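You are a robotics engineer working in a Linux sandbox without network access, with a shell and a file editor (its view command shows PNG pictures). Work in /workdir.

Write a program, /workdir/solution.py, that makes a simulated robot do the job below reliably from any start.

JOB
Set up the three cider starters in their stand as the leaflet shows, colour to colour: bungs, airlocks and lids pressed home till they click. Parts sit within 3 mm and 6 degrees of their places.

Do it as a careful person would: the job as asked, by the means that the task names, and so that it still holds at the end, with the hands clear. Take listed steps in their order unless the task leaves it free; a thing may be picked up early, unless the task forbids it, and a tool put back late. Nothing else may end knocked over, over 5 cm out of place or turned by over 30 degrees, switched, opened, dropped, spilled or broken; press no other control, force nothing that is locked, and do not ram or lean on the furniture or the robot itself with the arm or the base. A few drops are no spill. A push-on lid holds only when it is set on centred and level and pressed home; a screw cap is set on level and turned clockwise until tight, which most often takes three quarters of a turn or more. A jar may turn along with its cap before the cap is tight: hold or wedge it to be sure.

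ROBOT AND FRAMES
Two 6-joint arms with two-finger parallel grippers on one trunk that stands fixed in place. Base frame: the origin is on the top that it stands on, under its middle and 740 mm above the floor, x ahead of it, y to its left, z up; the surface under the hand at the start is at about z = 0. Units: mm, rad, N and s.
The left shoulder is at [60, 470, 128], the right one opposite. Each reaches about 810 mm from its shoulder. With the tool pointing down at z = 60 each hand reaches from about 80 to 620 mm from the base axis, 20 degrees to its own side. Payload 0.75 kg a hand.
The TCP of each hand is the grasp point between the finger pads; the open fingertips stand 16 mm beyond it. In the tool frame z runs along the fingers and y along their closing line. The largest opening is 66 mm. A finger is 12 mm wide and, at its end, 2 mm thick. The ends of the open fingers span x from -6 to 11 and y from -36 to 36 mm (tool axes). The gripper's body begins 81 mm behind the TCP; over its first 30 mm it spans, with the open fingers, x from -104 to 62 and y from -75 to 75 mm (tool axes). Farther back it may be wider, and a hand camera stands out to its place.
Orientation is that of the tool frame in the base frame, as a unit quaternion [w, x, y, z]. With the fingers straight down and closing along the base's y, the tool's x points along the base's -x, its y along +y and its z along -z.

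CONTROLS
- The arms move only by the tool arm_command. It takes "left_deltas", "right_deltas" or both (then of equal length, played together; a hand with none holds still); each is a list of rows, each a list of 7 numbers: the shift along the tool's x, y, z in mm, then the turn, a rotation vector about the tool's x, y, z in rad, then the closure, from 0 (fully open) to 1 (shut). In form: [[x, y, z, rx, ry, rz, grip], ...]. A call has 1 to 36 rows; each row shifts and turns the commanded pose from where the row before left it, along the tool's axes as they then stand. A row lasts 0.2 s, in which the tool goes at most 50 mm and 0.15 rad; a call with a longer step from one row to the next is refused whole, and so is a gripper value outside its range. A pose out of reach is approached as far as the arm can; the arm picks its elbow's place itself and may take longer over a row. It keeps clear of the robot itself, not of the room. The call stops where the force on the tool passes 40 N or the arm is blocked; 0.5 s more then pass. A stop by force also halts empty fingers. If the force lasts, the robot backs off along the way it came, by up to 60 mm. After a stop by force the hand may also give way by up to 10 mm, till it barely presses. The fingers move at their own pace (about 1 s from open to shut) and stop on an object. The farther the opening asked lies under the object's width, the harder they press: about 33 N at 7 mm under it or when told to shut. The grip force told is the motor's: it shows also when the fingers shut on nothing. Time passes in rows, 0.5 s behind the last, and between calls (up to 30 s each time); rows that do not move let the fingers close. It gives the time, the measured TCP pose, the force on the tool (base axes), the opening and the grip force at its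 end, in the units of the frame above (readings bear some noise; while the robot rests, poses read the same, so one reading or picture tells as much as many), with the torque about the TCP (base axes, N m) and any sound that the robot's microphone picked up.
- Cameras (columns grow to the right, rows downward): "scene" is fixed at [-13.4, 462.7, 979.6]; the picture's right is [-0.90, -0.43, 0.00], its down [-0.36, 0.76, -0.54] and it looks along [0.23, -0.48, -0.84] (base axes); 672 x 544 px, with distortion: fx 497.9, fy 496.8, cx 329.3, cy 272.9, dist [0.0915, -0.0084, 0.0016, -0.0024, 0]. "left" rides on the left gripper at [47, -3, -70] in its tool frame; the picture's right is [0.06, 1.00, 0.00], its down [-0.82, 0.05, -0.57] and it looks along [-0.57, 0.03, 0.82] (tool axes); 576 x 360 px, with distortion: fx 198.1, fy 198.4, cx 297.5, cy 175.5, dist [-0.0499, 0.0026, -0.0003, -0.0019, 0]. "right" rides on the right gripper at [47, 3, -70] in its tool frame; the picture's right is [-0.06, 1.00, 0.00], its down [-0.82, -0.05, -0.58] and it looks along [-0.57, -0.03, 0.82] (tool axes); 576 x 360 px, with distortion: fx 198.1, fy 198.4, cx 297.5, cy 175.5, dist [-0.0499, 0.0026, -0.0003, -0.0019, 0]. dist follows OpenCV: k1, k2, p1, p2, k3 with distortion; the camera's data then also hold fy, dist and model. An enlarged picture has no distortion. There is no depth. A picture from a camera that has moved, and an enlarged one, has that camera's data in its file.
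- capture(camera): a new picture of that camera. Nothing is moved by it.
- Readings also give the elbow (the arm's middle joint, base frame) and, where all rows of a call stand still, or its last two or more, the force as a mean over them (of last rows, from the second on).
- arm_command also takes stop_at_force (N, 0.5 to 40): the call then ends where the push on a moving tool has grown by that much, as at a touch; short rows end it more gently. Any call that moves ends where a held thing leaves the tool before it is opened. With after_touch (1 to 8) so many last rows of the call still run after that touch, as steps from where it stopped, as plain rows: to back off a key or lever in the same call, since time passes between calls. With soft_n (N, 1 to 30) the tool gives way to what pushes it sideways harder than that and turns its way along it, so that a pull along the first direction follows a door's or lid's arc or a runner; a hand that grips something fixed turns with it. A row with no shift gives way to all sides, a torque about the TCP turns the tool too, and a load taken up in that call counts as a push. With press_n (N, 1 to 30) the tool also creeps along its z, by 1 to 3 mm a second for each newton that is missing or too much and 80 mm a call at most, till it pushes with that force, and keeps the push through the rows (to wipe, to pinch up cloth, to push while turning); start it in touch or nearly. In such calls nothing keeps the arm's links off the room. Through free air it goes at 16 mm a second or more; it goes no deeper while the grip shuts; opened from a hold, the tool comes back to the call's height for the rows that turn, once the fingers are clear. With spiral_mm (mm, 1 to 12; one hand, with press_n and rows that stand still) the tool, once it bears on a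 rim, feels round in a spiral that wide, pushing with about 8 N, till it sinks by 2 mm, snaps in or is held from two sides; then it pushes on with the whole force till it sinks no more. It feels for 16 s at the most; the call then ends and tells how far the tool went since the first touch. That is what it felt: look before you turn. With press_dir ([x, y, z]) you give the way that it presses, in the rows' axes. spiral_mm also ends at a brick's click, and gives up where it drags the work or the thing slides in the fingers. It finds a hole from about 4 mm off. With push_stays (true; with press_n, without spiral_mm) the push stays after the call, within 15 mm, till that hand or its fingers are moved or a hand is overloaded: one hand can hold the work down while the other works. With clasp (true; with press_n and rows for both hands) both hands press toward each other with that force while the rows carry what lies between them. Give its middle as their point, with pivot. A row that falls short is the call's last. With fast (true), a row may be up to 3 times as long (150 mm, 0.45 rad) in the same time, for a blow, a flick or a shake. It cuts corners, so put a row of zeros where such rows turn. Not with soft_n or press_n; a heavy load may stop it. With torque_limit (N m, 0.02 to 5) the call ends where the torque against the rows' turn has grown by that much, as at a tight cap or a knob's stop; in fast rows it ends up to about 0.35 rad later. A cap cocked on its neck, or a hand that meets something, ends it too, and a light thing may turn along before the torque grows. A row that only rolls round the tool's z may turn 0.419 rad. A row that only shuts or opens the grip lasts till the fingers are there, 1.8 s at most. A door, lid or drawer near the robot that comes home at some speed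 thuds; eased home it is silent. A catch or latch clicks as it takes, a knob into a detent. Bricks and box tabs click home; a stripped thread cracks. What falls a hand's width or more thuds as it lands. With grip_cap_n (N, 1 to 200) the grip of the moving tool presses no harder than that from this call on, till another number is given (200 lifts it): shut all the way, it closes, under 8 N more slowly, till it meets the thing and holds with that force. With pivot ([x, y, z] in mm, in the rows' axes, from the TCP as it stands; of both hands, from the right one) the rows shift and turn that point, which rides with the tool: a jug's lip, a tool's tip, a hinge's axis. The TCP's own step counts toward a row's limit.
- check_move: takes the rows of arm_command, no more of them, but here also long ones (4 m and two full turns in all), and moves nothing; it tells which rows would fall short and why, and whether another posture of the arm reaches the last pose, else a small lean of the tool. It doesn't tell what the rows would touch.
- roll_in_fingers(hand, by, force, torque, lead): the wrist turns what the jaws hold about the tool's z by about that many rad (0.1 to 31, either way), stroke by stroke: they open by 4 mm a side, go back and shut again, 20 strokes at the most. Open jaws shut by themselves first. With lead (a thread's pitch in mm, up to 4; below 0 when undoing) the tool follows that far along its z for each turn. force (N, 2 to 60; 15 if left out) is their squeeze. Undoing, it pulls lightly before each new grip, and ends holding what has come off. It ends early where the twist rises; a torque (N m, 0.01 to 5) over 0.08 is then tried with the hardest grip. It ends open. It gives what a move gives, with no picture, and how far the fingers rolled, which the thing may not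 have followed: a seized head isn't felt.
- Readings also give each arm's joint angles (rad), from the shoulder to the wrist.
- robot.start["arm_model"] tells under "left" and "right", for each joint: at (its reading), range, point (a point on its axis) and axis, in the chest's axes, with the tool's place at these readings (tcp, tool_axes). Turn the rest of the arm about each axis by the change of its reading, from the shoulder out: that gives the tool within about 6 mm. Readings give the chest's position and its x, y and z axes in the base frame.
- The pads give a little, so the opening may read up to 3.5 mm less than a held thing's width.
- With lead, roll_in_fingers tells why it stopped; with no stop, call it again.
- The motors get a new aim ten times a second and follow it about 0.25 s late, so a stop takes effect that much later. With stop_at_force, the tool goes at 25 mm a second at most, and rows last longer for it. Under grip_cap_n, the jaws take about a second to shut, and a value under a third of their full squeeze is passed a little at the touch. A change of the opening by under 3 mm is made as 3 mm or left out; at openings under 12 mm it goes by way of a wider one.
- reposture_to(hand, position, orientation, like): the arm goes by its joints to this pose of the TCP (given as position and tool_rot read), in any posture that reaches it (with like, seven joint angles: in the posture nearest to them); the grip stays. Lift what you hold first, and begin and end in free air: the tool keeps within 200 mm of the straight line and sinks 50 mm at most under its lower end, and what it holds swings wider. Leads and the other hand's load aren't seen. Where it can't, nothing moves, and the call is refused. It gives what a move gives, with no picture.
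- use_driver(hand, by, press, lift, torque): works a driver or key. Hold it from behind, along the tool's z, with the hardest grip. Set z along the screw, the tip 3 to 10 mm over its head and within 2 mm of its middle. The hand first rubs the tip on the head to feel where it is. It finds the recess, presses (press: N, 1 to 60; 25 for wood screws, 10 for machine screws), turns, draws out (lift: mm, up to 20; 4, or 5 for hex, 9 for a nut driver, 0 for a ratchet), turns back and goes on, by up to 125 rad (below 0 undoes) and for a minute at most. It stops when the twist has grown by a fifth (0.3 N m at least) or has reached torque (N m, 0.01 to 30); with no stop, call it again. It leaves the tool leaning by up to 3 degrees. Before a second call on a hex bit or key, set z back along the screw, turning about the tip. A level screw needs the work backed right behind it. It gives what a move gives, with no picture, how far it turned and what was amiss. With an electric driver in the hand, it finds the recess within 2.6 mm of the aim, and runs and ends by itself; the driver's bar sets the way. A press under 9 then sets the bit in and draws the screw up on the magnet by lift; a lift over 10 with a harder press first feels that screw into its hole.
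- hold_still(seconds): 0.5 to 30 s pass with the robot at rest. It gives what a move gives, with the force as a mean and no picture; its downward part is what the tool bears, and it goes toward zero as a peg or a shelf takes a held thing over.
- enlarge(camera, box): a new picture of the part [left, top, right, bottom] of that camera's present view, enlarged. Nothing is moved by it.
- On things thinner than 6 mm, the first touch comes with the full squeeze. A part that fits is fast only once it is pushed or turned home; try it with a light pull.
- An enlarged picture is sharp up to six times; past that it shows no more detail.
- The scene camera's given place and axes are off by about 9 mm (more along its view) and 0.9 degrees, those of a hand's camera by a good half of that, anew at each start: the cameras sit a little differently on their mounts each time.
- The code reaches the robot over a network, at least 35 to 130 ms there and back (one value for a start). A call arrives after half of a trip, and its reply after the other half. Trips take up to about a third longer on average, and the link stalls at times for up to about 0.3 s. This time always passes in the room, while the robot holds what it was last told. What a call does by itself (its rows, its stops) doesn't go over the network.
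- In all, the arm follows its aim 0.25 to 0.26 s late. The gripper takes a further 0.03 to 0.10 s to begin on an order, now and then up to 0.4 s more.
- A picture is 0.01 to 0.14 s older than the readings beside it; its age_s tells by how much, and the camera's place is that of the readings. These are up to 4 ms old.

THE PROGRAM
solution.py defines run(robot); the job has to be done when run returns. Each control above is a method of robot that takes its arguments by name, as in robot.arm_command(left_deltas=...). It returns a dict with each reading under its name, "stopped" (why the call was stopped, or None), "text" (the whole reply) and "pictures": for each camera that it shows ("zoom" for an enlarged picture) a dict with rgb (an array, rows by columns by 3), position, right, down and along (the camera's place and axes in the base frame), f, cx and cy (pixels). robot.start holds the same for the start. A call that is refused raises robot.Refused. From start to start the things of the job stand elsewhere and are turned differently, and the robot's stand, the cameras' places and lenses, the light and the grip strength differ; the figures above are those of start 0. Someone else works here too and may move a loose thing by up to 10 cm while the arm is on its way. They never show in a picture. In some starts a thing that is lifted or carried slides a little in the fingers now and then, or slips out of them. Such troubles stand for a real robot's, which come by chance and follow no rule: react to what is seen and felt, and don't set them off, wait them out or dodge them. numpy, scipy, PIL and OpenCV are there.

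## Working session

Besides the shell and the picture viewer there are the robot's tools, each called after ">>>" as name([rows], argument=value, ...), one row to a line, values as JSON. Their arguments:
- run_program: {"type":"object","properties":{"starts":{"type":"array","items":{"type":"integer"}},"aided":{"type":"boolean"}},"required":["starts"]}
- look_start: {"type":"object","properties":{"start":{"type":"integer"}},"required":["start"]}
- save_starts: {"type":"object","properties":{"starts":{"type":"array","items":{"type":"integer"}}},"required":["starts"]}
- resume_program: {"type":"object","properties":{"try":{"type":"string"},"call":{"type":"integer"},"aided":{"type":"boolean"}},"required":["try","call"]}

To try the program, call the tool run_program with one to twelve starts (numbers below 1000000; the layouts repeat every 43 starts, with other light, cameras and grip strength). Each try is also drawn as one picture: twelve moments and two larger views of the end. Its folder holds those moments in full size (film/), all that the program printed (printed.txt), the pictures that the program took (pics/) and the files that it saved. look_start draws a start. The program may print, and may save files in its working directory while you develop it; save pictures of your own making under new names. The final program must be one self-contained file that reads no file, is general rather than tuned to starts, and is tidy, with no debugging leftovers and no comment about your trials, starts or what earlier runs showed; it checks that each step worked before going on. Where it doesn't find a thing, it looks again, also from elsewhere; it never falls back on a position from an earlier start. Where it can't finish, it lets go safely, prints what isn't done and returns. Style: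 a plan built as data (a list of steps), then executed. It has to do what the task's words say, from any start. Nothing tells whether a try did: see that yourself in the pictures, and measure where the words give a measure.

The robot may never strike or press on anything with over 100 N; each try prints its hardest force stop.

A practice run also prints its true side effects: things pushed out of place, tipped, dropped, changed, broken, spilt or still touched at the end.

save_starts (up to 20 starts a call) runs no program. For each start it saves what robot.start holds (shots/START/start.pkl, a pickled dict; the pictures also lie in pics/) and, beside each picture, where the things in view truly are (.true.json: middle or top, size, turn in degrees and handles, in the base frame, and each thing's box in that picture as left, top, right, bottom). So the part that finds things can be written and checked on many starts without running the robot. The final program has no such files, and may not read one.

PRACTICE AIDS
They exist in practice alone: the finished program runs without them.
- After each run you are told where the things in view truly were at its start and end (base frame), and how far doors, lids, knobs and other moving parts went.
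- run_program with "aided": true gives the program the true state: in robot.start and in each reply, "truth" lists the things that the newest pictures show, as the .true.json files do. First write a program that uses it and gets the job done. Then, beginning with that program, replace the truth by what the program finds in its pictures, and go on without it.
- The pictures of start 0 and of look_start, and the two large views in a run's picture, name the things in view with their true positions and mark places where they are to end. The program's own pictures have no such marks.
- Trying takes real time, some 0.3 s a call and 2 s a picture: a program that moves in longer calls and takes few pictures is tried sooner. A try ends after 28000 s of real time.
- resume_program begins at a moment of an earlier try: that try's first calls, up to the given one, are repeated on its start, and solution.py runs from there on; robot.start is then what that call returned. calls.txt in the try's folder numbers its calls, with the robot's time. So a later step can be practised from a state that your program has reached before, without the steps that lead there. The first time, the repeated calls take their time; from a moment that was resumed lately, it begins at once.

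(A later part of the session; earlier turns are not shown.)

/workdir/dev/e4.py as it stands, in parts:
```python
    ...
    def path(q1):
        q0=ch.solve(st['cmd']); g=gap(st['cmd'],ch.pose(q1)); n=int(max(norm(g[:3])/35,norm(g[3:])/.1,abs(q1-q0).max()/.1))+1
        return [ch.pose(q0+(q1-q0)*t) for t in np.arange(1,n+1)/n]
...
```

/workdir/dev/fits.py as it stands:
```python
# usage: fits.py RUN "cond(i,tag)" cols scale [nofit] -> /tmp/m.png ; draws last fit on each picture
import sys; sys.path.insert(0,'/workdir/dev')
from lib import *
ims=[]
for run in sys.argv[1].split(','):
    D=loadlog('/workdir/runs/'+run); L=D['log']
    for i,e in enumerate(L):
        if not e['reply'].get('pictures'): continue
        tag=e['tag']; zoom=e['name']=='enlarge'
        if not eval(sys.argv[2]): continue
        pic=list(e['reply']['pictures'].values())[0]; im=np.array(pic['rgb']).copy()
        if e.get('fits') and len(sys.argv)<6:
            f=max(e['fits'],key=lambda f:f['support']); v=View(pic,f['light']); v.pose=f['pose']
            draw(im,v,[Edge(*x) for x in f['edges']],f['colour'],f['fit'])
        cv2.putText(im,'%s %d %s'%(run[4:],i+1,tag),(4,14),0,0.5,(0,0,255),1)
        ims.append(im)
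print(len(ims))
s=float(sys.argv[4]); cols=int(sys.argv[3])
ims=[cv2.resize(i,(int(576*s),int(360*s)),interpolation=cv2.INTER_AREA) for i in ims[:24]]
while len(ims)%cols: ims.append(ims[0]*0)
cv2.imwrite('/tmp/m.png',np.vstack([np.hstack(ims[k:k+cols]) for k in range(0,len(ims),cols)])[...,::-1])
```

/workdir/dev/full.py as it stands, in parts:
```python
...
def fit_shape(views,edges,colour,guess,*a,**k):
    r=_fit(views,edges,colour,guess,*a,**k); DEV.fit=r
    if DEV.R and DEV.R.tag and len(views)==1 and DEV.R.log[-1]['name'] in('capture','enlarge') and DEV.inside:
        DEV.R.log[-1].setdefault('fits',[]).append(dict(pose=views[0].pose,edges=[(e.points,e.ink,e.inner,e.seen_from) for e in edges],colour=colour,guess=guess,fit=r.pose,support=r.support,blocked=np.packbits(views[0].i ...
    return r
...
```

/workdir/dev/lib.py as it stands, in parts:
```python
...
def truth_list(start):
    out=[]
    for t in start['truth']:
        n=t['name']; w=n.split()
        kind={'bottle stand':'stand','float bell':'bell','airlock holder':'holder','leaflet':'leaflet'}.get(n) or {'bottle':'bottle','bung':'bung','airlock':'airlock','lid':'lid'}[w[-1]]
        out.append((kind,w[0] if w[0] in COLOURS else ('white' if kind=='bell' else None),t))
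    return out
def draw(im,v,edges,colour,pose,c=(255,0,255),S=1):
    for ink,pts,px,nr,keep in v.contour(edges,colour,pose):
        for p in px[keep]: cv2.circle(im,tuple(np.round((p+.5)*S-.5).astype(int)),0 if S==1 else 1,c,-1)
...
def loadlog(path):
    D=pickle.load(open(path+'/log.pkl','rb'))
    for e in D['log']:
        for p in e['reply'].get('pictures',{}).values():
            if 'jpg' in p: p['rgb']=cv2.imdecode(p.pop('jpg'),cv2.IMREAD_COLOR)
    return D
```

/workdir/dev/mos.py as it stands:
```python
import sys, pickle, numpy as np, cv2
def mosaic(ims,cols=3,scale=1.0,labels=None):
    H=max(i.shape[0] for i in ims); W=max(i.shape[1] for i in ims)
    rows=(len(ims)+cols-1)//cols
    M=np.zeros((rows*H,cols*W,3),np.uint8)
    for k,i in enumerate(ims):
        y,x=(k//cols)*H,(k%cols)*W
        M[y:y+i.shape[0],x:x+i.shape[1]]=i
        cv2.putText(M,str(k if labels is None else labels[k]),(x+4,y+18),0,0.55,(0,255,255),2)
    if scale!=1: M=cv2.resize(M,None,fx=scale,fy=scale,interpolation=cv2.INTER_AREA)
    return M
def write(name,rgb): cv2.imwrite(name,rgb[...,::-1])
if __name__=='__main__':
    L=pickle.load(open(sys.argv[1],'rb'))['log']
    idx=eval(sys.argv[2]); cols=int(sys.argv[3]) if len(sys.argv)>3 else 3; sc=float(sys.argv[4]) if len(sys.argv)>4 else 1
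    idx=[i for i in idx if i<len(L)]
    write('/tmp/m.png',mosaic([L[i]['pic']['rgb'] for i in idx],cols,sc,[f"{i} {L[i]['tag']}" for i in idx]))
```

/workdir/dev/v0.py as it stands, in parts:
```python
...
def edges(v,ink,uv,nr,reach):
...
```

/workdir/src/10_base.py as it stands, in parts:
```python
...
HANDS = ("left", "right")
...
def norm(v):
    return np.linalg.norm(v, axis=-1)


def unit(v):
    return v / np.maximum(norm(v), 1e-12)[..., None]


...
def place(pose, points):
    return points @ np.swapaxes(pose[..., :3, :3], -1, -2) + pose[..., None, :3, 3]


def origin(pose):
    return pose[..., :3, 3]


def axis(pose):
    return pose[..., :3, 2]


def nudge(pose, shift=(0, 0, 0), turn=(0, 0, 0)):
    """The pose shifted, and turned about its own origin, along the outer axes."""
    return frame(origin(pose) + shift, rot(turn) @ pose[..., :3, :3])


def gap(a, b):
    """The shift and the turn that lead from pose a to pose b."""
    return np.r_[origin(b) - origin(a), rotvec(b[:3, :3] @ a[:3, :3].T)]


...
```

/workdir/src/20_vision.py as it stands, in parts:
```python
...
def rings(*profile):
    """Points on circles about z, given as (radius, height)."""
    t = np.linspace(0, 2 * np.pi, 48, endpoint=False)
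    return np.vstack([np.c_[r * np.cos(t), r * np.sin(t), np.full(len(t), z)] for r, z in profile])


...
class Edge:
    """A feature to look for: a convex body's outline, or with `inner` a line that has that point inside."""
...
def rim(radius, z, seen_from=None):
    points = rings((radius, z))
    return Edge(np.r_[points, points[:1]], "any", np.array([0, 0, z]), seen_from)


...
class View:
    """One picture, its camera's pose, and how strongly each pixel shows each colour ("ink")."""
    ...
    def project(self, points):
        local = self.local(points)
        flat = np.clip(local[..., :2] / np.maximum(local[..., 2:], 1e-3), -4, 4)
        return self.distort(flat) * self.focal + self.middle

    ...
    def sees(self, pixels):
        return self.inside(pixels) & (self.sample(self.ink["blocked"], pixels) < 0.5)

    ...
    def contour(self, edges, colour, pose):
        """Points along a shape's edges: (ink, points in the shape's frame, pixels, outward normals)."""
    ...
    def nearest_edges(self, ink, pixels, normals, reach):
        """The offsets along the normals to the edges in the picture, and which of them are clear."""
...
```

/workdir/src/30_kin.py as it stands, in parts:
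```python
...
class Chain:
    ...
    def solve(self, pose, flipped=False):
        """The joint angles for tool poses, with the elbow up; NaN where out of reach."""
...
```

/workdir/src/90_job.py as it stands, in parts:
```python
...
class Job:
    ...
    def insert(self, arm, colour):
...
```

```bash
cd /workdir && grep -n "PICK.*airlock" runs/019_start2/trace.txt | head -3; awk '/PICK yellow airlock/{f=1} f{print} /RECOVER/{if(f)n++} n==2{exit}' runs/019_start2/trace.txt | cut -c1-150 | tail -62
```

```text
169: 379 t 441 PICK yellow airlock yellow True
247: 520 t 648 PICK green airlock green True
269: 561 t 695 PICK red airlock red True
 379 t 441 PICK yellow airlock yellow True
 382 t 457   at left [394. -17.  73.] q [-0.9   0.64  1.2  -0.25  0.96 -2.48] miss [ 1.3 -1.2 -3.3]
 384 t 457   see_part yellow airlock sup 0.96/0.96 moved [-0.2  0.5  0. ] est-true [-0.4  0.9  0. ] tilt 90/90 true [390. -20.  17.]
 389 t 462     descend 28 miss [0.6 0.1 0.9] [ 0.1  0.3 -0.3]
 391 t 462   see_part yellow airlock sup 0.90/0.90 moved [ 0.2  0.1 -0.1] est-true [-0.2  0.9 -0. ] tilt 90/90 true [390. -20.  17.]
 393 t 464     descend 0 miss [-0.4 -0.6  0.5] [-0.2 -0.   0.1]
 398 t 468   see_held yellow airlock sup 0.96/0.96 w 32.2 dG [ 0.2 -0.1 -0.2] [-0.  0.  1.] est-true [-0.1  0.4 -0.3] tilt 90/90 true [389. -20.  71.]
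 398 t 468 PUT yellow airlock yellow True left lean 65
 401 t 484   at left [120.  86. 223.] q [-1.11 -0.33  2.34 -1.4   0.66  1.7 ] miss [0.2 1.9 3.3]
 403 t 484   see_held yellow airlock sup 0.76/0.76 w 32.2 dG [-0.2  0.3  0.6] [ 0.  1. -0.] est-true [ 0.2 -0.5  0.9] tilt 0/1 true [115.  86. 216.]
 407 t 488     descend 27 miss [ 0.5  0.3 -1.1] [-0.3 -0.1  0.3]
 409 t 489   see_starter yellow bung sup 0.68/0.68 moved [0.  2.4 1.5] est-true [0.9 1.7 2. ] tilt 0/0 true [114.  85. 131.]
 410 t 490     descend 23 miss [0.2 0.6 0.9] [-0.1 -0.2 -0. ]
 411 t 491     sink 6.0 push 2 off [-0.3  0.7 19.2] [ 0.  -0.3 -0.2] Fz 11.5 
 412 t 492     sink 6.0 push 2 off [-0.5  0.2 18.8] [-0.5 -0.3 -0.1] Fz 13.5 
 413 t 497     STIR 2 off [-1.6  0.7 18.7]
 414 t 498     sink 6.0 push 2 off [-1.3  0.4 18.6] [-1.1 -0.9 -0.5] Fz 14.2 
 415 t 502     STIR 3.5 off [-0.7 -0.2 18.6]
 416 t 503     sink 6.0 push 2 off [-1.1 -1.1 18.5] [-1.  -0.8 -0.5] Fz 12.6 
 416 t 503 RECOVER the yellow airlock does not go in
 420 t 507 PUT yellow airlock yellow True left lean 66
 423 t 518   at left [120.  87. 217.] q [-1.11 -0.32  2.35  1.72 -0.66 -1.42] miss [ 0.3 -1.  -3.5]
 425 t 518   see_held yellow airlock sup 0.67/0.67 w 32.2 dG [-0.2 -0.   0.7] [-0.  2. -0.] est-true [-0.  -0.8  0.6] tilt 2/7 true [115.  86. 211.]
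 431 t 524     descend 27 miss [-1.1 -0.2 -1.4] [-0.3  0.1 -0.1]
 433 t 525   see_starter yellow bung sup 0.77/0.77 moved [ 0.3 -0.3  0.2] est-true [0.2 1.3 2.2] tilt 0/0 true [115.  85. 131.]
 435 t 526     descend 23 miss [ 0.7  0.3 -0.1] [0.5 0.1 0.3]
 436 t 527     sink 6.0 push 2 off [ 0.6  0.1 18.6] [-0.1 -0.6 -0.1] Fz 10.6 
 437 t 528     sink 6.0 push 2 off [-0.2 -0.3 18.6] [-0.7 -0.8 -0.2] Fz 11.6 
 438 t 533     STIR 2 off [-2.   0.2 18.7]
 439 t 534     sink 6.0 push 2 off [-1.7 -0.5 18.4] [-0.8 -0.7 -0.3] Fz 12.9 
 440 t 539     STIR 3.5 off [-2.6  0.9 18.8]
 441 t 540     sink 6.0 push 2 off [-2.8  1.  18.8] [-0.7 -0.5 -0.6] Fz 12.1 
 441 t 540 RECOVER the yellow airlock does not go in
```

```bash
cd /workdir && export OMP_NUM_THREADS=1 OPENBLAS_NUM_THREADS=1; for s in 2 14 3 1; do echo S$s; grep -E "see_starter.* bung|see_held.*airlock|RECOVER|PUT.*airlock" runs/019_start$s/trace.txt | awk '/PUT/{f=1} f' | cut -c1-140 | grep -B2 -A1 "see_starter" | grep -v "^--" | grep -v PUT; done | cut -c12-; python3 dev/fits.py 019_start2,019_start14,019_start3 "zoom and 'top' in tag and 'bung' in tag and 'airlock' in L[i-2]['tag']" 3 0.9
```

```text
  see_held yellow airlock sup 0.76/0.76 w 32.2 dG [-0.2  0.3  0.6] [ 0.  1. -0.] est-true [ 0.2 -0.5  0.9] tilt 0/1 true [115.  8
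  see_starter yellow bung sup 0.68/0.68 moved [0.  2.4 1.5] est-true [0.9 1.7 2. ] tilt 0/0 true [114.  85. 131.]
RECOVER the yellow airlock does not go in
  see_held yellow airlock sup 0.67/0.67 w 32.2 dG [-0.2 -0.   0.7] [-0.  2. -0.] est-true [-0.  -0.8  0.6] tilt 2/7 true [115.  8
  see_starter yellow bung sup 0.77/0.77 moved [ 0.3 -0.3  0.2] est-true [0.2 1.3 2.2] tilt 0/0 true [115.  85. 131.]
RECOVER the yellow airlock does not go in
  see_held yellow airlock sup 0.66/0.66 w 32.2 dG [ 0.1 -0.2 -0.2] [-0. -0.  0.] est-true [-0.6 -0.4  0.1] tilt 0/5 true [115.  8
  see_starter yellow bung sup 0.78/0.78 moved [ 0.6 -0.1 -0.2] est-true [0.8 2.3 2. ] tilt 0/0 true [115.  84. 131.]
RECOVER the yellow airlock does not go in
  see_held yellow airlock sup 0.69/0.69 w 32.2 dG [-0.4 -0.1  0.2] [-0.  4. -0.] est-true [-0.4 -1.3  0.5] tilt 4/6 true [117.  8
  see_starter yellow bung sup 0.77/0.77 moved [0.7 0.2 0. ] est-true [1.5 2.5 2. ] tilt 0/0 true [115.  84. 131.]
RECOVER the yellow airlock does not go in
  see_held yellow airlock sup 0.72/0.72 w 32.2 dG [ 0.  -0.1 -1. ] [-0.  2. -0.] est-true [-0.4  0.1  1.4] tilt 3/3 true [117.  8
  see_starter yellow bung sup 0.83/0.83 moved [-1.3 -3.2 -1. ] est-true [ 0.2 -0.7  1. ] tilt 0/0 true [115.  84. 131.]
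  see_held green airlock sup 0.93/0.93 w 32.8 dG [ 0.   0.2 -0.5] [-0. -0.  0.] est-true [-0.5  0.3 -0.1] tilt 90/90 true [ 266. 
  see_held green airlock sup 0.94/0.94 w 32.8 dG [-0.1 -0.1  0.3] [ 0. -0. -0.] est-true [0.1 0.1 0.5] tilt 1/0 true [209.  83. 2
  see_starter green bung sup 0.87/0.87 moved [ 0.2 -1.   0.7] est-true [ 1.  -1.4  1.3] tilt 0/0 true [211.  86. 131.]
  see_held red airlock sup 0.97/0.97 w 32.2 dG [0.1 0.2 0.2] [-0. -0.  0.] est-true [ 0.4  0.2 -0.4] tilt 90/90 true [ 172. -275.
  see_held red airlock sup 0.91/0.91 w 32.2 dG [-0.   0.1  0.2] [ 0. -0. -0.] est-true [-0.  -0.7  0.3] tilt 0/0 true [304.  84. 
  see_starter red bung sup 0.89/0.89 moved [ 0.1 -1.6  0.7] est-true [ 0.3 -1.9  1.2] tilt 0/0 true [305.  87. 131.]
RECOVER the red airlock does not go in
  see_held red airlock sup 0.90/0.90 w 32.2 dG [ 0.  -0.  -0.1] [-0.  0.  0.] est-true [-0.4 -1.   0.2] tilt 0/1 true [305.  86. 
  see_starter red bung sup 0.93/0.93 moved [ 0.7  0.1 -0.1] est-true [ 0.  -1.8  1.1] tilt 0/0 true [306.  87. 131.]

  see_held yellow airlock sup 0.87/0.87 w 32.0 dG [-0.3 -0.3  0.1] [-0.  0.  0.] est-true [0.8 0.7 1.2] tilt 1/1 true [385.  46. 
  see_starter yellow bung sup 0.72/0.72 moved [-2.6 -1.7  1.8] est-true [-1.1 -0.7  1.7] tilt 0/0 true [384.  46. 131.]
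  see_held green airlock sup 0.98/0.98 w 32.8 dG [0.3 0.1 0.2] [-0.  0.  0.] est-true [-1.   0.7 -0.1] tilt 90/90 true [ 200. -23
  see_held green airlock sup 0.90/0.90 w 32.8 dG [-0.1  0.   0.3] [ 0.  0. -0.] est-true [1.  0.7 0.4] tilt 0/0 true [384. -53. 2
  see_starter green bung sup 0.73/0.73 moved [-1.2 -1.3  1.6] est-true [-1.5 -0.3  1.6] tilt 0/0 true [384. -49. 131.]
RECOVER the green airlock does not go in
  see_held green airlock sup 0.89/0.89 w 32.8 dG [-0.1 -0.1  0. ] [-0.  1.  0.] est-true [0.9 0.7 0.7] tilt 1/1 true [384. -51. 2
  see_starter green bung sup 0.74/0.74 moved [ 0.4  0.7 -0.2] est-true [-1.  -0.6  1.4] tilt 0/0 true [384. -48. 131.]
RECOVER the green airlock does not go in
  see_held green airlock sup 0.93/0.93 w 32.8 dG [-0.1  0.1 -0.1] [ 0.  2. -0.] est-true [0.5 0.8 0.9] tilt 2/2 true [381. -47. 2
  see_starter green bung sup 0.69/0.69 moved [-0.2  0.3 -0.1] est-true [-1.2 -0.3  1.4] tilt 0/0 true [384. -48. 131.]
  see_held red airlock sup 0.94/0.94 w 32.8 dG [-0.1  0.1  0.1] [-0.  2.  0.] est-true [-0.2  0.6  0.5] tilt 92/92 true [ 197. -1
  see_held red airlock sup 0.85/0.85 w 32.8 dG [-0.1 -0.2  0.3] [-0.  0.  0.] est-true [0.6 0.2 0.3] tilt 1/1 true [ 384. -147.  
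  see_starter red bung sup 0.87/0.87 moved [-1.5 -0.3  1.6] est-true [-1.   0.5  1.7] tilt 0/0 true [ 384. -146.  131.]
RECOVER stopped in row 1 (right hand): the force on the tool passed its limit at 40 N (the readings are from after the stop)

  see_held yellow airlock sup 0.90/0.90 w 32.5 dG [-0.2 -0.   0.3] [-0.  0.  0.] est-true [-0.2 -0.5 -0.4] tilt 90/90 true [155. 
  see_starter yellow bung sup 0.80/0.80 moved [-0.3 -0.4  1.6] est-true [-0.7  1.   1.7] tilt 0/0 true [386. 223. 132.]
  see_starter yellow bung sup 0.79/0.79 moved [ 0.1 -0.   0.3] est-true [-0.5  1.   2. ] tilt 0/0 true [386. 223. 132.]
  see_starter yellow bung sup 0.80/0.80 moved [-0.  -0.3 -1.4] est-true [-0.5  0.7  1.7] tilt 0/0 true [386. 223. 131.]
  see_starter green bung sup 0.99/0.99 moved [-0.9  0.   0.6] est-true [0.3 0.7 2. ] tilt 0/0 true [386. 127. 132.]
  see_starter green bung sup 0.97/0.97 moved [ 0.5 -0.3  0.1] est-true [0.7 0.4 2.1] tilt 0/0 true [386. 127. 132.]
  see_starter green bung sup 0.98/0.98 moved [ 0.  -0.1 -1.3] est-true [-0.2  0.4  1.8] tilt 0/0 true [387. 127. 131.]
  see_starter red bung sup 1.00/1.00 moved [-0.5  0.3  0.8] est-true [0.2 0.8 2.2] tilt 0/0 true [387.  34. 132.]
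  see_starter red bung sup 1.00/1.00 moved [-0.1  0.2 -0.1] est-true [0.1 1.  2.1] tilt 0/0 true [387.  34. 132.]
  see_starter red bung sup 1.00/1.00 moved [-0.6 -0.6 -1.2] est-true [0.5 0.4 1.9] tilt 0/0 true [386.  34. 131.]
  see_held yellow airlock sup 0.91/0.91 w 32.0 dG [-0.  -0.2  0.9] [-0.  0.  0.] est-true [-0.7 -0.6 -0. ] tilt 90/90 true [160. 
  see_held yellow airlock sup 0.83/0.83 w 32.0 dG [ 0.2 -0.3 -0.1] [-0. -0.  0.] est-true [-1.4  0.5  2.4] tilt 1/1 true [385. 22
  see_starter yellow bung sup 0.77/0.77 moved [-0.7  1.8  1.2] est-true [-1.3  2.5  2.8] tilt 0/0 true [386. 223. 131.]
  see_held green airlock sup 0.98/0.98 w 32.5 dG [0.1 0.  0. ] [-0.  0.  0.] est-true [-0.6 -0.1 -0.2] tilt 91/91 true [148. -79.
  see_held green airlock sup 0.90/0.90 w 32.5 dG [-0.1  0.   0.4] [ 0.  0. -0.] est-true [ 0.8 -0.7  1.1] tilt 1/1 true [388. 126
  see_starter green bung sup 0.73/0.73 moved [-1.4 -2.9  0.6] est-true [-0.6 -2.5  2.3] tilt 0/0 true [386. 127. 131.]
RECOVER the green airlock does not go in
  see_held green airlock sup 0.87/0.87 w 32.5 dG [-0.2  0.   0. ] [ 0.  2. -0.] est-true [ 0.2 -0.5  1.1] tilt 2/1 true [385. 126
  see_starter green bung sup 0.67/0.67 moved [-0.3  0.2  0.2] est-true [-0.9 -3.3  2.6] tilt 0/0 true [386. 128. 131.]
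  see_held red airlock sup 0.96/0.96 w 32.8 dG [-0.8  0.1 -0.2] [-0.  0.  0.] est-true [-2.  -0.4  0.6] tilt 90/90 true [ 181. -1
  see_held red airlock sup 0.89/0.89 w 32.8 dG [-0.2 -0.   0.4] [ 0.  0. -0.] est-true [ 0.2 -1.2  1.4] tilt 0/0 true [387.  36. 
  see_starter red bung sup 0.88/0.88 moved [-1.3 -2.5  0.8] est-true [-0.8 -2.   2.7] tilt 0/0 true [386.  34. 131.]

  see_held yellow airlock sup 0.93/0.93 w 32.0 dG [ 0.  -0.1  0.1] [-0. -0.  0.] est-true [ 0.9  0.9 -0.2] tilt 0/0 true [446. -1
  see_starter yellow bung sup 0.66/0.66 moved [-0.6 -1.   1. ] est-true [-0.2 -0.8  0.3] tilt 0/0 true [446.  -8. 131.]
RECOVER the fingers missed the green airlock
  see_held red airlock sup 0.80/0.80 w 32.4 dG [ 0.4 -0.1 -0.7] [-0. -0.  0.] est-true [ 0.8 -0.3 -0.9] tilt 1/0 true [397. 175. 
  see_starter red bung sup 0.88/0.88 moved [-1.1 -1.3 -1.3] est-true [-0.3 -1.4 -0.1] tilt 0/0 true [398. 176. 131.]
RECOVER the red airlock does not click
17
```

View /tmp/m.png

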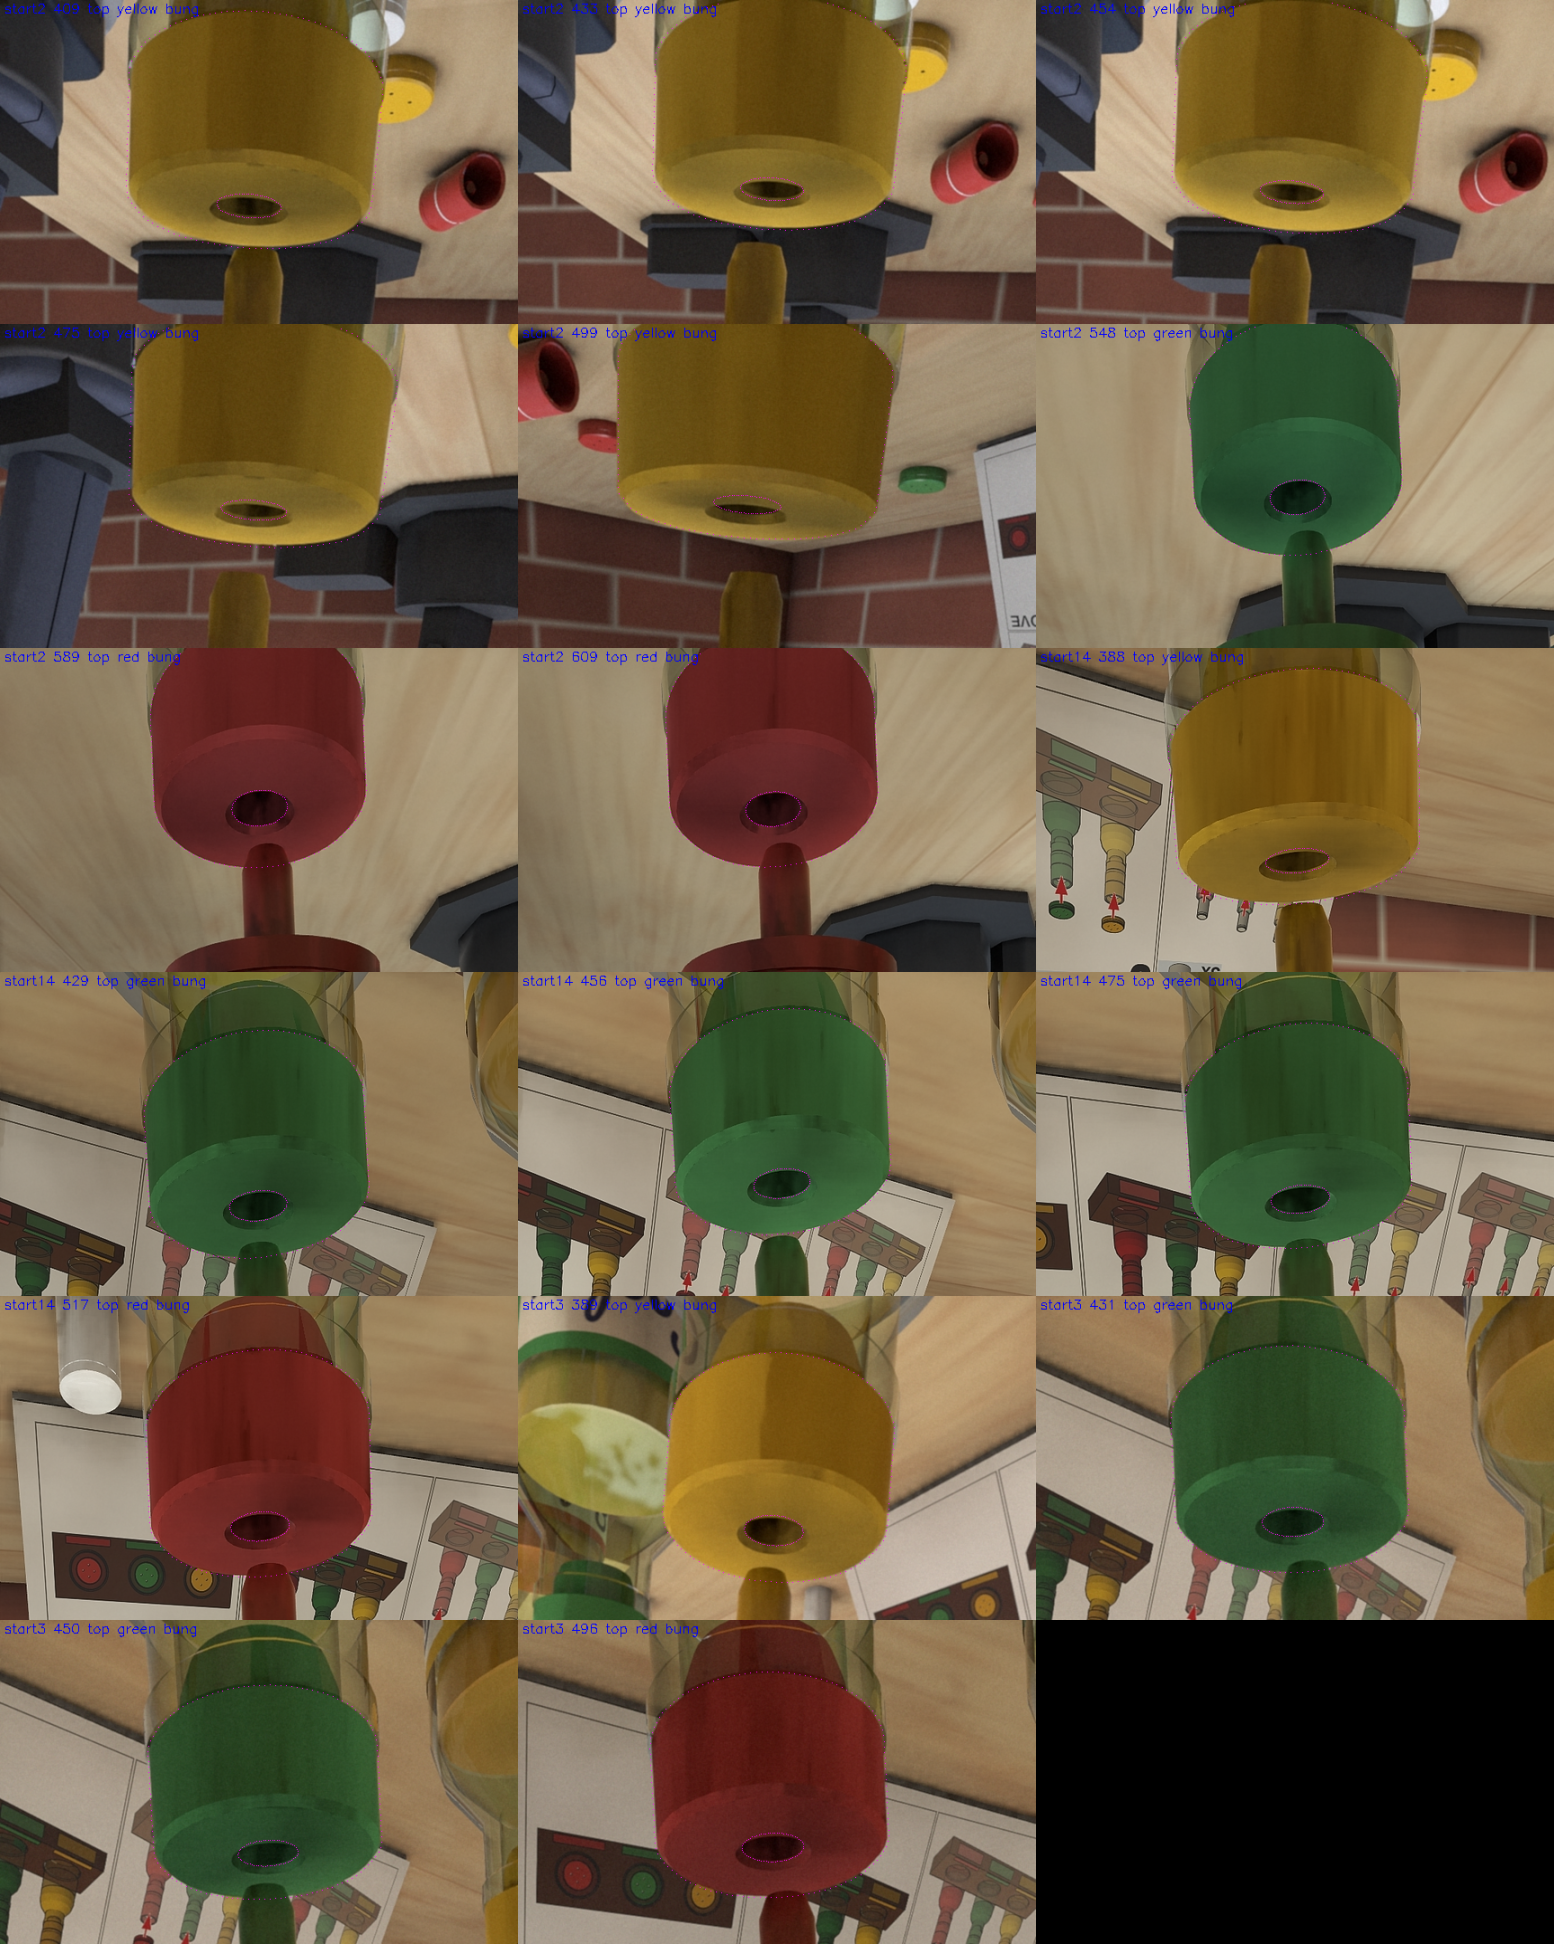

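```bash
cd /workdir && cat > dev/shape.py <<'EOF'
import sys; sys.path.insert(0,'/workdir/dev')
from lib import *
from scipy.optimize import least_squares
import os
def closeups(runs):
    out=[]
    for run in runs:
        D=loadlog('/workdir/runs/'+run); L=D['log']; w={}
        for i,e in enumerate(L):
            for h in HANDS:
                if h+'_gripper_width' in e['reply']: w[h]=e['reply'][h+'_gripper_width']
            if e.get('fits') and e['name']=='enlarge':
                f=e['fits'][0]; pic=e['reply']['pictures']['zoom']
                out.append(dict(run=run,i=i+1,tag=e['tag'],pic=pic,f=f,w=w[e['args']['camera']],G=D['G'],truth=e['reply'].get('truth'),prev=L[i-2]['tag']))
    return out
def viewof(c):
    f=c['f']; v=View(c['pic'],f['light']); v.pose=f['pose']
    v.ink['blocked']=np.unpackbits(f['blocked'])[:v.rgb[...,0].size].reshape(v.rgb.shape[:2])*np.uint8(255); return v
def calib(items,make,p0,names,spread,rounds=4,sig=None):
    """items: (view,colour,pose,key). make(p,key)->edges. Gauss-Newton on the shape with poses marginalised."""
    p=np.array(p0,float); poses=[it[2] for it in items]; sig=np.ones(len(p)) if sig is None else np.array(sig)
    for rd in range(rounds):
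        H=np.diag(1/sig**2); g=H@(p-p0); sups=[]
        for n,(v,col,g0,key) in enumerate(items):
            E=make(p,key); r=fit_shape([v],E,col,g0,spread,(5,3,2) if rd==0 else (3,2),poses[n]); poses[n]=r.pose; sups.append(r.support)
            if r.support<0.45: continue
            rows=[]
            for k,e in enumerate(E):
                for ink,pts,px,nr,keep in v.contour(E,col,r.pose)[k:k+1]:
                    keep=keep&v.sees(px)
                    if keep.sum()<3: continue
                    pts,px,nr=pts[keep],px[keep],nr[keep]; off,clear=v.nearest_edges(ink,px,nr,3)
                    d=norm(pts[:,None]-e.points); near=np.argsort(d,1)[:,:1][:,0]
                    # motion of a contour point = distance weighted motion of the two nearest generators along it
                    rr=np.round(e.points[:,2],3); zs=np.unique(rr)
                    J=[]
                    for j in range(len(p)):
                        dp=p.copy(); dp[j]+=.01; mv=(make(dp,key)[k].points-e.points)
                        wz=np.stack([np.interp(pts[:,2],zs,(zs==z)*1.) for z in zs],1); m=0
                        for a,z in enumerate(zs):
                            idx=np.flatnonzero(rr==z); m=m+wz[:,a:a+1]*mv[idx[np.argmin(norm(pts[:,None,:2]-e.points[idx,:2]),1)]]
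                        J.append(((v.project(place(r.pose,pts+m))-px)*nr).sum(1)/.01)
                    st=np.diag([0.01]*3+[1e-4]*3); P=((v.project(place(nudge(r.pose,st[:,:3],st[:,3:]),pts))-px)*nr).sum(-1).T/st.sum(1)
                    rows.append(np.c_[np.array(J).T,P,np.ones(len(pts)),-off][clear])
            A=np.vstack(rows); b=A[:,-1]; A=A[:,:-1]; W=1/(1+(b/1.)**2)/.25/10
            N=A.T@(A*W[:,None]); u=A.T@(W*b); m=len(p); pr=np.diag(1/np.r_[spread,.3]**2)/10
            Q=np.linalg.inv(N[m:,m:]+pr); H+=N[:m,:m]-N[:m,m:]@Q@N[m:,:m]; g+=u[:m]-N[:m,m:]@Q@(u[m:]+pr@np.r_[gap(g0,r.pose),0])
        p=p-np.linalg.solve(H,g); print(rd,'sup %.3f'%np.mean(sups),dict(zip(names,p.round(2).tolist())),'sd',np.sqrt(np.diag(np.linalg.inv(H))).round(2),flush=True)
    return p,poses
RUNS=['019_start%d'%s for s in (2,14,3,1,5)]
EOF
cat > dev/t9.py <<'EOF'
exec(open('/workdir/dev/shape.py').read())
C=[c for c in closeups(RUNS) if 'bung' in c['tag'] and not c['tag'].startswith('held')]
side=[c for c in C if 'airlock' in c['prev']]; rest=[c for c in C if 'airlock' not in c['prev']][::2]
items=[]
for c in side+rest:
    top=c['tag'].startswith('top'); items.append((viewof(c),c['f']['colour'],nudge(c['f']['fit'],131*Z*top),top))
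print(len(items))
def make(p,top):
    rb,zb,cz,cr,hr,hz,r1,z1,r0,z0=p
    E=[Edge(rings((rb,zb),(16.5,13-cz),(16.5-cr,13))),rim(hr,hz)]
    return E if top else E+[Edge(rings((r0,z0),(r1,z1),(r1+1e-3,zb)))]
p,poses=calib(items,make,[16.5,-1,1,1,4.4,12,11.7,-10,10.5,-13],'rb zb cz cr hr hz r1 z1 r0 z0'.split(),np.r_[5,5,5,.004,.004,.004],5)
for grp,sl in (('side',slice(0,len(side))),('rest',slice(len(side),None))):
    d=[]
    for c,P in zip((side+rest)[sl],poses[sl]):
        t=[x for k,cc,x in truth_list(c) if k=='bung' and cc==c['f']['colour']]
        if t: e=origin(c['G']@P)-t[0]['centre']; ray=unit(origin(P)-origin(c['f']['pose'])); d.append(np.r_[e@ray,e[2],e@unit(ray*[1,1,0]),c['tag'].startswith('top')])
    d=np.array(d)
    for k in (0,1):
        if (d[:,3]==k).any(): print(grp,k,'along ray, z, horizontal',d[d[:,3]==k].mean(0),d[d[:,3]==k].std(0))
EOF
export OMP_NUM_THREADS=1 OPENBLAS_NUM_THREADS=1; time python3 dev/t9.py
```

```text
58
0 sup 0.895 {'rb': 16.48, 'zb': -1.21, 'cz': 1.21, 'cr': 1.24, 'hr': 4.41, 'hz': 11.86, 'r1': 11.7, 'z1': -10.0, 'r0': 10.33, 'z0': -13.22} sd [0.01 0.08 0.07 0.1  0.02 0.07 1.   1.   0.25 0.45]
1 sup 0.888 {'rb': 16.48, 'zb': -1.24, 'cz': 1.24, 'cr': 1.27, 'hr': 4.41, 'hz': 11.85, 'r1': 11.7, 'z1': -10.0, 'r0': 10.25, 'z0': -13.34} sd [0.01 0.07 0.07 0.09 0.02 0.06 1.   1.   0.29 0.51]
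2 sup 0.893 {'rb': 16.48, 'zb': -1.25, 'cz': 1.24, 'cr': 1.27, 'hr': 4.41, 'hz': 11.85, 'r1': 11.49, 'z1': -9.91, 'r0': 10.24, 'z0': -13.35} sd [0.01 0.07 0.07 0.09 0.02 0.06 0.76 0.96 0.3  0.51]
3 sup 0.894 {'rb': 16.48, 'zb': -1.25, 'cz': 1.24, 'cr': 1.27, 'hr': 4.41, 'hz': 11.85, 'r1': 11.7, 'z1': -10.0, 'r0': 10.27, 'z0': -13.3} sd [0.01 0.07 0.07 0.09 0.02 0.06 1.   1.   0.29 0.51]
4 sup 0.895 {'rb': 16.48, 'zb': -1.25, 'cz': 1.24, 'cr': 1.28, 'hr': 4.41, 'hz': 11.85, 'r1': 11.49, 'z1': -9.91, 'r0': 10.24, 'z0': -13.36} sd [0.01 0.07 0.07 0.09 0.02 0.06 0.77 0.96 0.29 0.51]
side 1 along ray, z, horizontal [-1.87  1.74 -1.17  1.  ] [0.97 0.74 0.76 0.  ]
rest 0 along ray, z, horizontal [-0.73  1.    0.48  0.  ] [0.7  0.61 0.75 0.  ]
rest 1 along ray, z, horizontal [-1.43  1.61  0.12  1.  ] [0.92 0.82 0.66 0.  ]
real	0m14.524s
user	0m13.602s
sys	0m0.398s
```

```bash
cd /workdir && cat > dev/t10.py <<'EOF'
exec(open('/workdir/dev/shape.py').read())
C=[c for c in closeups(RUNS) if 'bung' in c['tag'] and c['tag'].startswith('top') and 'airlock' in c['prev']]
E=[Edge(rings((16.5,-1.25),(16.5,11.75),(15.25,13))),rim(4.4,11.85)]; ims=[]
for c in C:
    v=viewof(c); g=nudge(c['f']['fit'],131*Z); t=[x for k,cc,x in truth_list(c) if k=='bung' and cc==c['f']['colour']][0]; out=[]
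    for sp in (.002,.05):
        r=fit_shape([v],E,c['f']['colour'],g,np.r_[5,5,5,sp,sp,sp],(5,3,2,2)); e=origin(c['G']@r.pose)-t['centre']; ray=unit(origin(g)-origin(v.pose))
        out+=['sup %.2f'%r.support,e.round(1),'ray %.1f'%(e@ray)]
    h=unit(ray*[1,1,0]); print(c['run'][4:],c['i'],'d %.0f el %.0f'%(norm(origin(g)-origin(v.pose)),np.degrees(np.arcsin(-ray[2]))),*out,'tilt away %.1f side %.1f'%(np.degrees(axis(r.pose)@h),np.degrees(axis(r.pose)@np.cross(Z,h))),t['tilt'],c['pic']['f'],c['pic'].get('fy'))
    if c['i'] in(476,456,431,589):
        im=cv2.resize(v.rgb,None,fx=2,fy=2); draw(im,v,E,c['f']['colour'],r.pose,S=2); ims.append(im[:,200:-200])
write('/tmp/m.png',mosaic(ims[:4],2,1))
EOF
export OMP_NUM_THREADS=1 OPENBLAS_NUM_THREADS=1; time python3 dev/t10.py
```

```text
start2 409 d 93 el 26 sup 0.66 [0.8 1.4 2. ] ray -2.3 sup 0.69 [0.8 1.4 2. ] ray -2.2 tilt away 0.5 side -0.1 0 627.1 None
start2 433 d 95 el 25 sup 0.77 [0.  1.3 2.2] ray -2.1 sup 0.80 [0.1 1.4 2.3] ray -2.2 tilt away 0.5 side -0.1 0 619.4 None
start2 454 d 96 el 25 sup 0.78 [0.7 2.1 2. ] ray -2.8 sup 0.77 [0.7 2.2 2.1] ray -2.9 tilt away 0.5 side -0.0 0 626.6 None
start2 475 d 93 el 22 sup 0.87 [1.2 2.3 2.1] ray -3.2 sup 0.86 [1.3 2.4 2.1] ray -3.3 tilt away 0.7 side -0.1 0 631.6 None
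start2 499 d 91 el 20 sup 0.79 [-0.1  0.1  1.2] ray -0.6 sup 0.78 [-0.2  0.3  1.3] ray -0.8 tilt away 0.1 side 0.2 0 631.0 None
start2 548 d 112 el 38 sup 0.85 [ 0.8 -1.   1.4] ray -1.8 sup 0.85 [ 0.8 -1.   1.4] ray -1.8 tilt away 0.4 side 0.1 0 617.2 None
start2 589 d 107 el 38 sup 0.89 [ 0.2 -1.4  1.3] ray -1.9 sup 0.90 [ 0.2 -1.3  1.3] ray -1.8 tilt away 0.4 side -0.0 0 594.8 None
start2 609 d 108 el 38 sup 0.93 [-0.1 -1.3  1.2] ray -1.7 sup 0.92 [-0.1 -1.3  1.2] ray -1.7 tilt away 0.4 side -0.0 0 594.8 None
start14 388 d 96 el 26 sup 0.75 [-0.6 -0.4  1.8] ray -1.4 sup 0.78 [-0.7 -0.4  1.8] ray -1.5 tilt away 0.9 side -0.1 0 639.6 None
start14 429 d 106 el 34 sup 0.76 [-0.9  0.2  1.7] ray -1.5 sup 0.79 [-0.9  0.2  1.7] ray -1.5 tilt away 1.0 side 0.0 0 644.9 None
start14 456 d 107 el 33 sup 0.78 [-0.4 -0.2  1.5] ray -1.2 sup 0.78 [-0.4 -0.2  1.5] ray -1.2 tilt away 0.9 side -0.1 0 633.3 None
start14 475 d 105 el 31 sup 0.71 [-0.5 -0.   1.5] ray -1.2 sup 0.74 [-0.5 -0.   1.4] ray -1.2 tilt away 1.0 side 0.0 0 646.1 None
start14 517 d 105 el 32 sup 0.93 [-0.7  0.5  1.8] ray -1.4 sup 0.95 [-0.7  0.4  1.8] ray -1.5 tilt away 0.5 side -0.1 0 645.5 None
start3 389 d 100 el 34 sup 0.78 [-1.1  2.   3. ] ray -3.6 sup 0.81 [-1.2  2.2  3. ] ray -3.7 tilt away 0.8 side -0.1 0 628.2 None
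start3 431 d 110 el 31 sup 0.76 [-0.3 -1.9  2.4] ray -2.5 sup 0.77 [-0.3 -1.9  2.4] ray -2.5 tilt away 1.0 side 0.3 0 734.2 None
start3 450 d 112 el 29 sup 0.69 [-0.5 -2.7  2.7] ray -3.2 sup 0.73 [-0.5 -2.7  2.6] ray -3.2 tilt away 0.9 side 0.2 0 735.0 None
start3 496 d 112 el 30 sup 0.89 [-1.1 -2.   2.8] ray -3.0 sup 0.90 [-1.1 -2.   2.8] ray -3.0 tilt away 0.1 side 0.2 0 742.8 None
start1 393 d 101 el 35 sup 0.68 [0.2 0.  0.3] ray -0.2 sup 0.68 [ 0.1 -0.1  0.4] ray -0.2 tilt away 1.1 side -0.2 0 591.8 None
start1 602 d 94 el 30 sup 0.86 [ 0.5 -0.6 -0.1] ray 0.0 sup 0.94 [ 0.6 -0.6 -0.1] ray 0.1 tilt away 1.1 side 0.0 0 580.6 None
real	0m6.225s
user	0m5.757s
sys	0m0.335s
```

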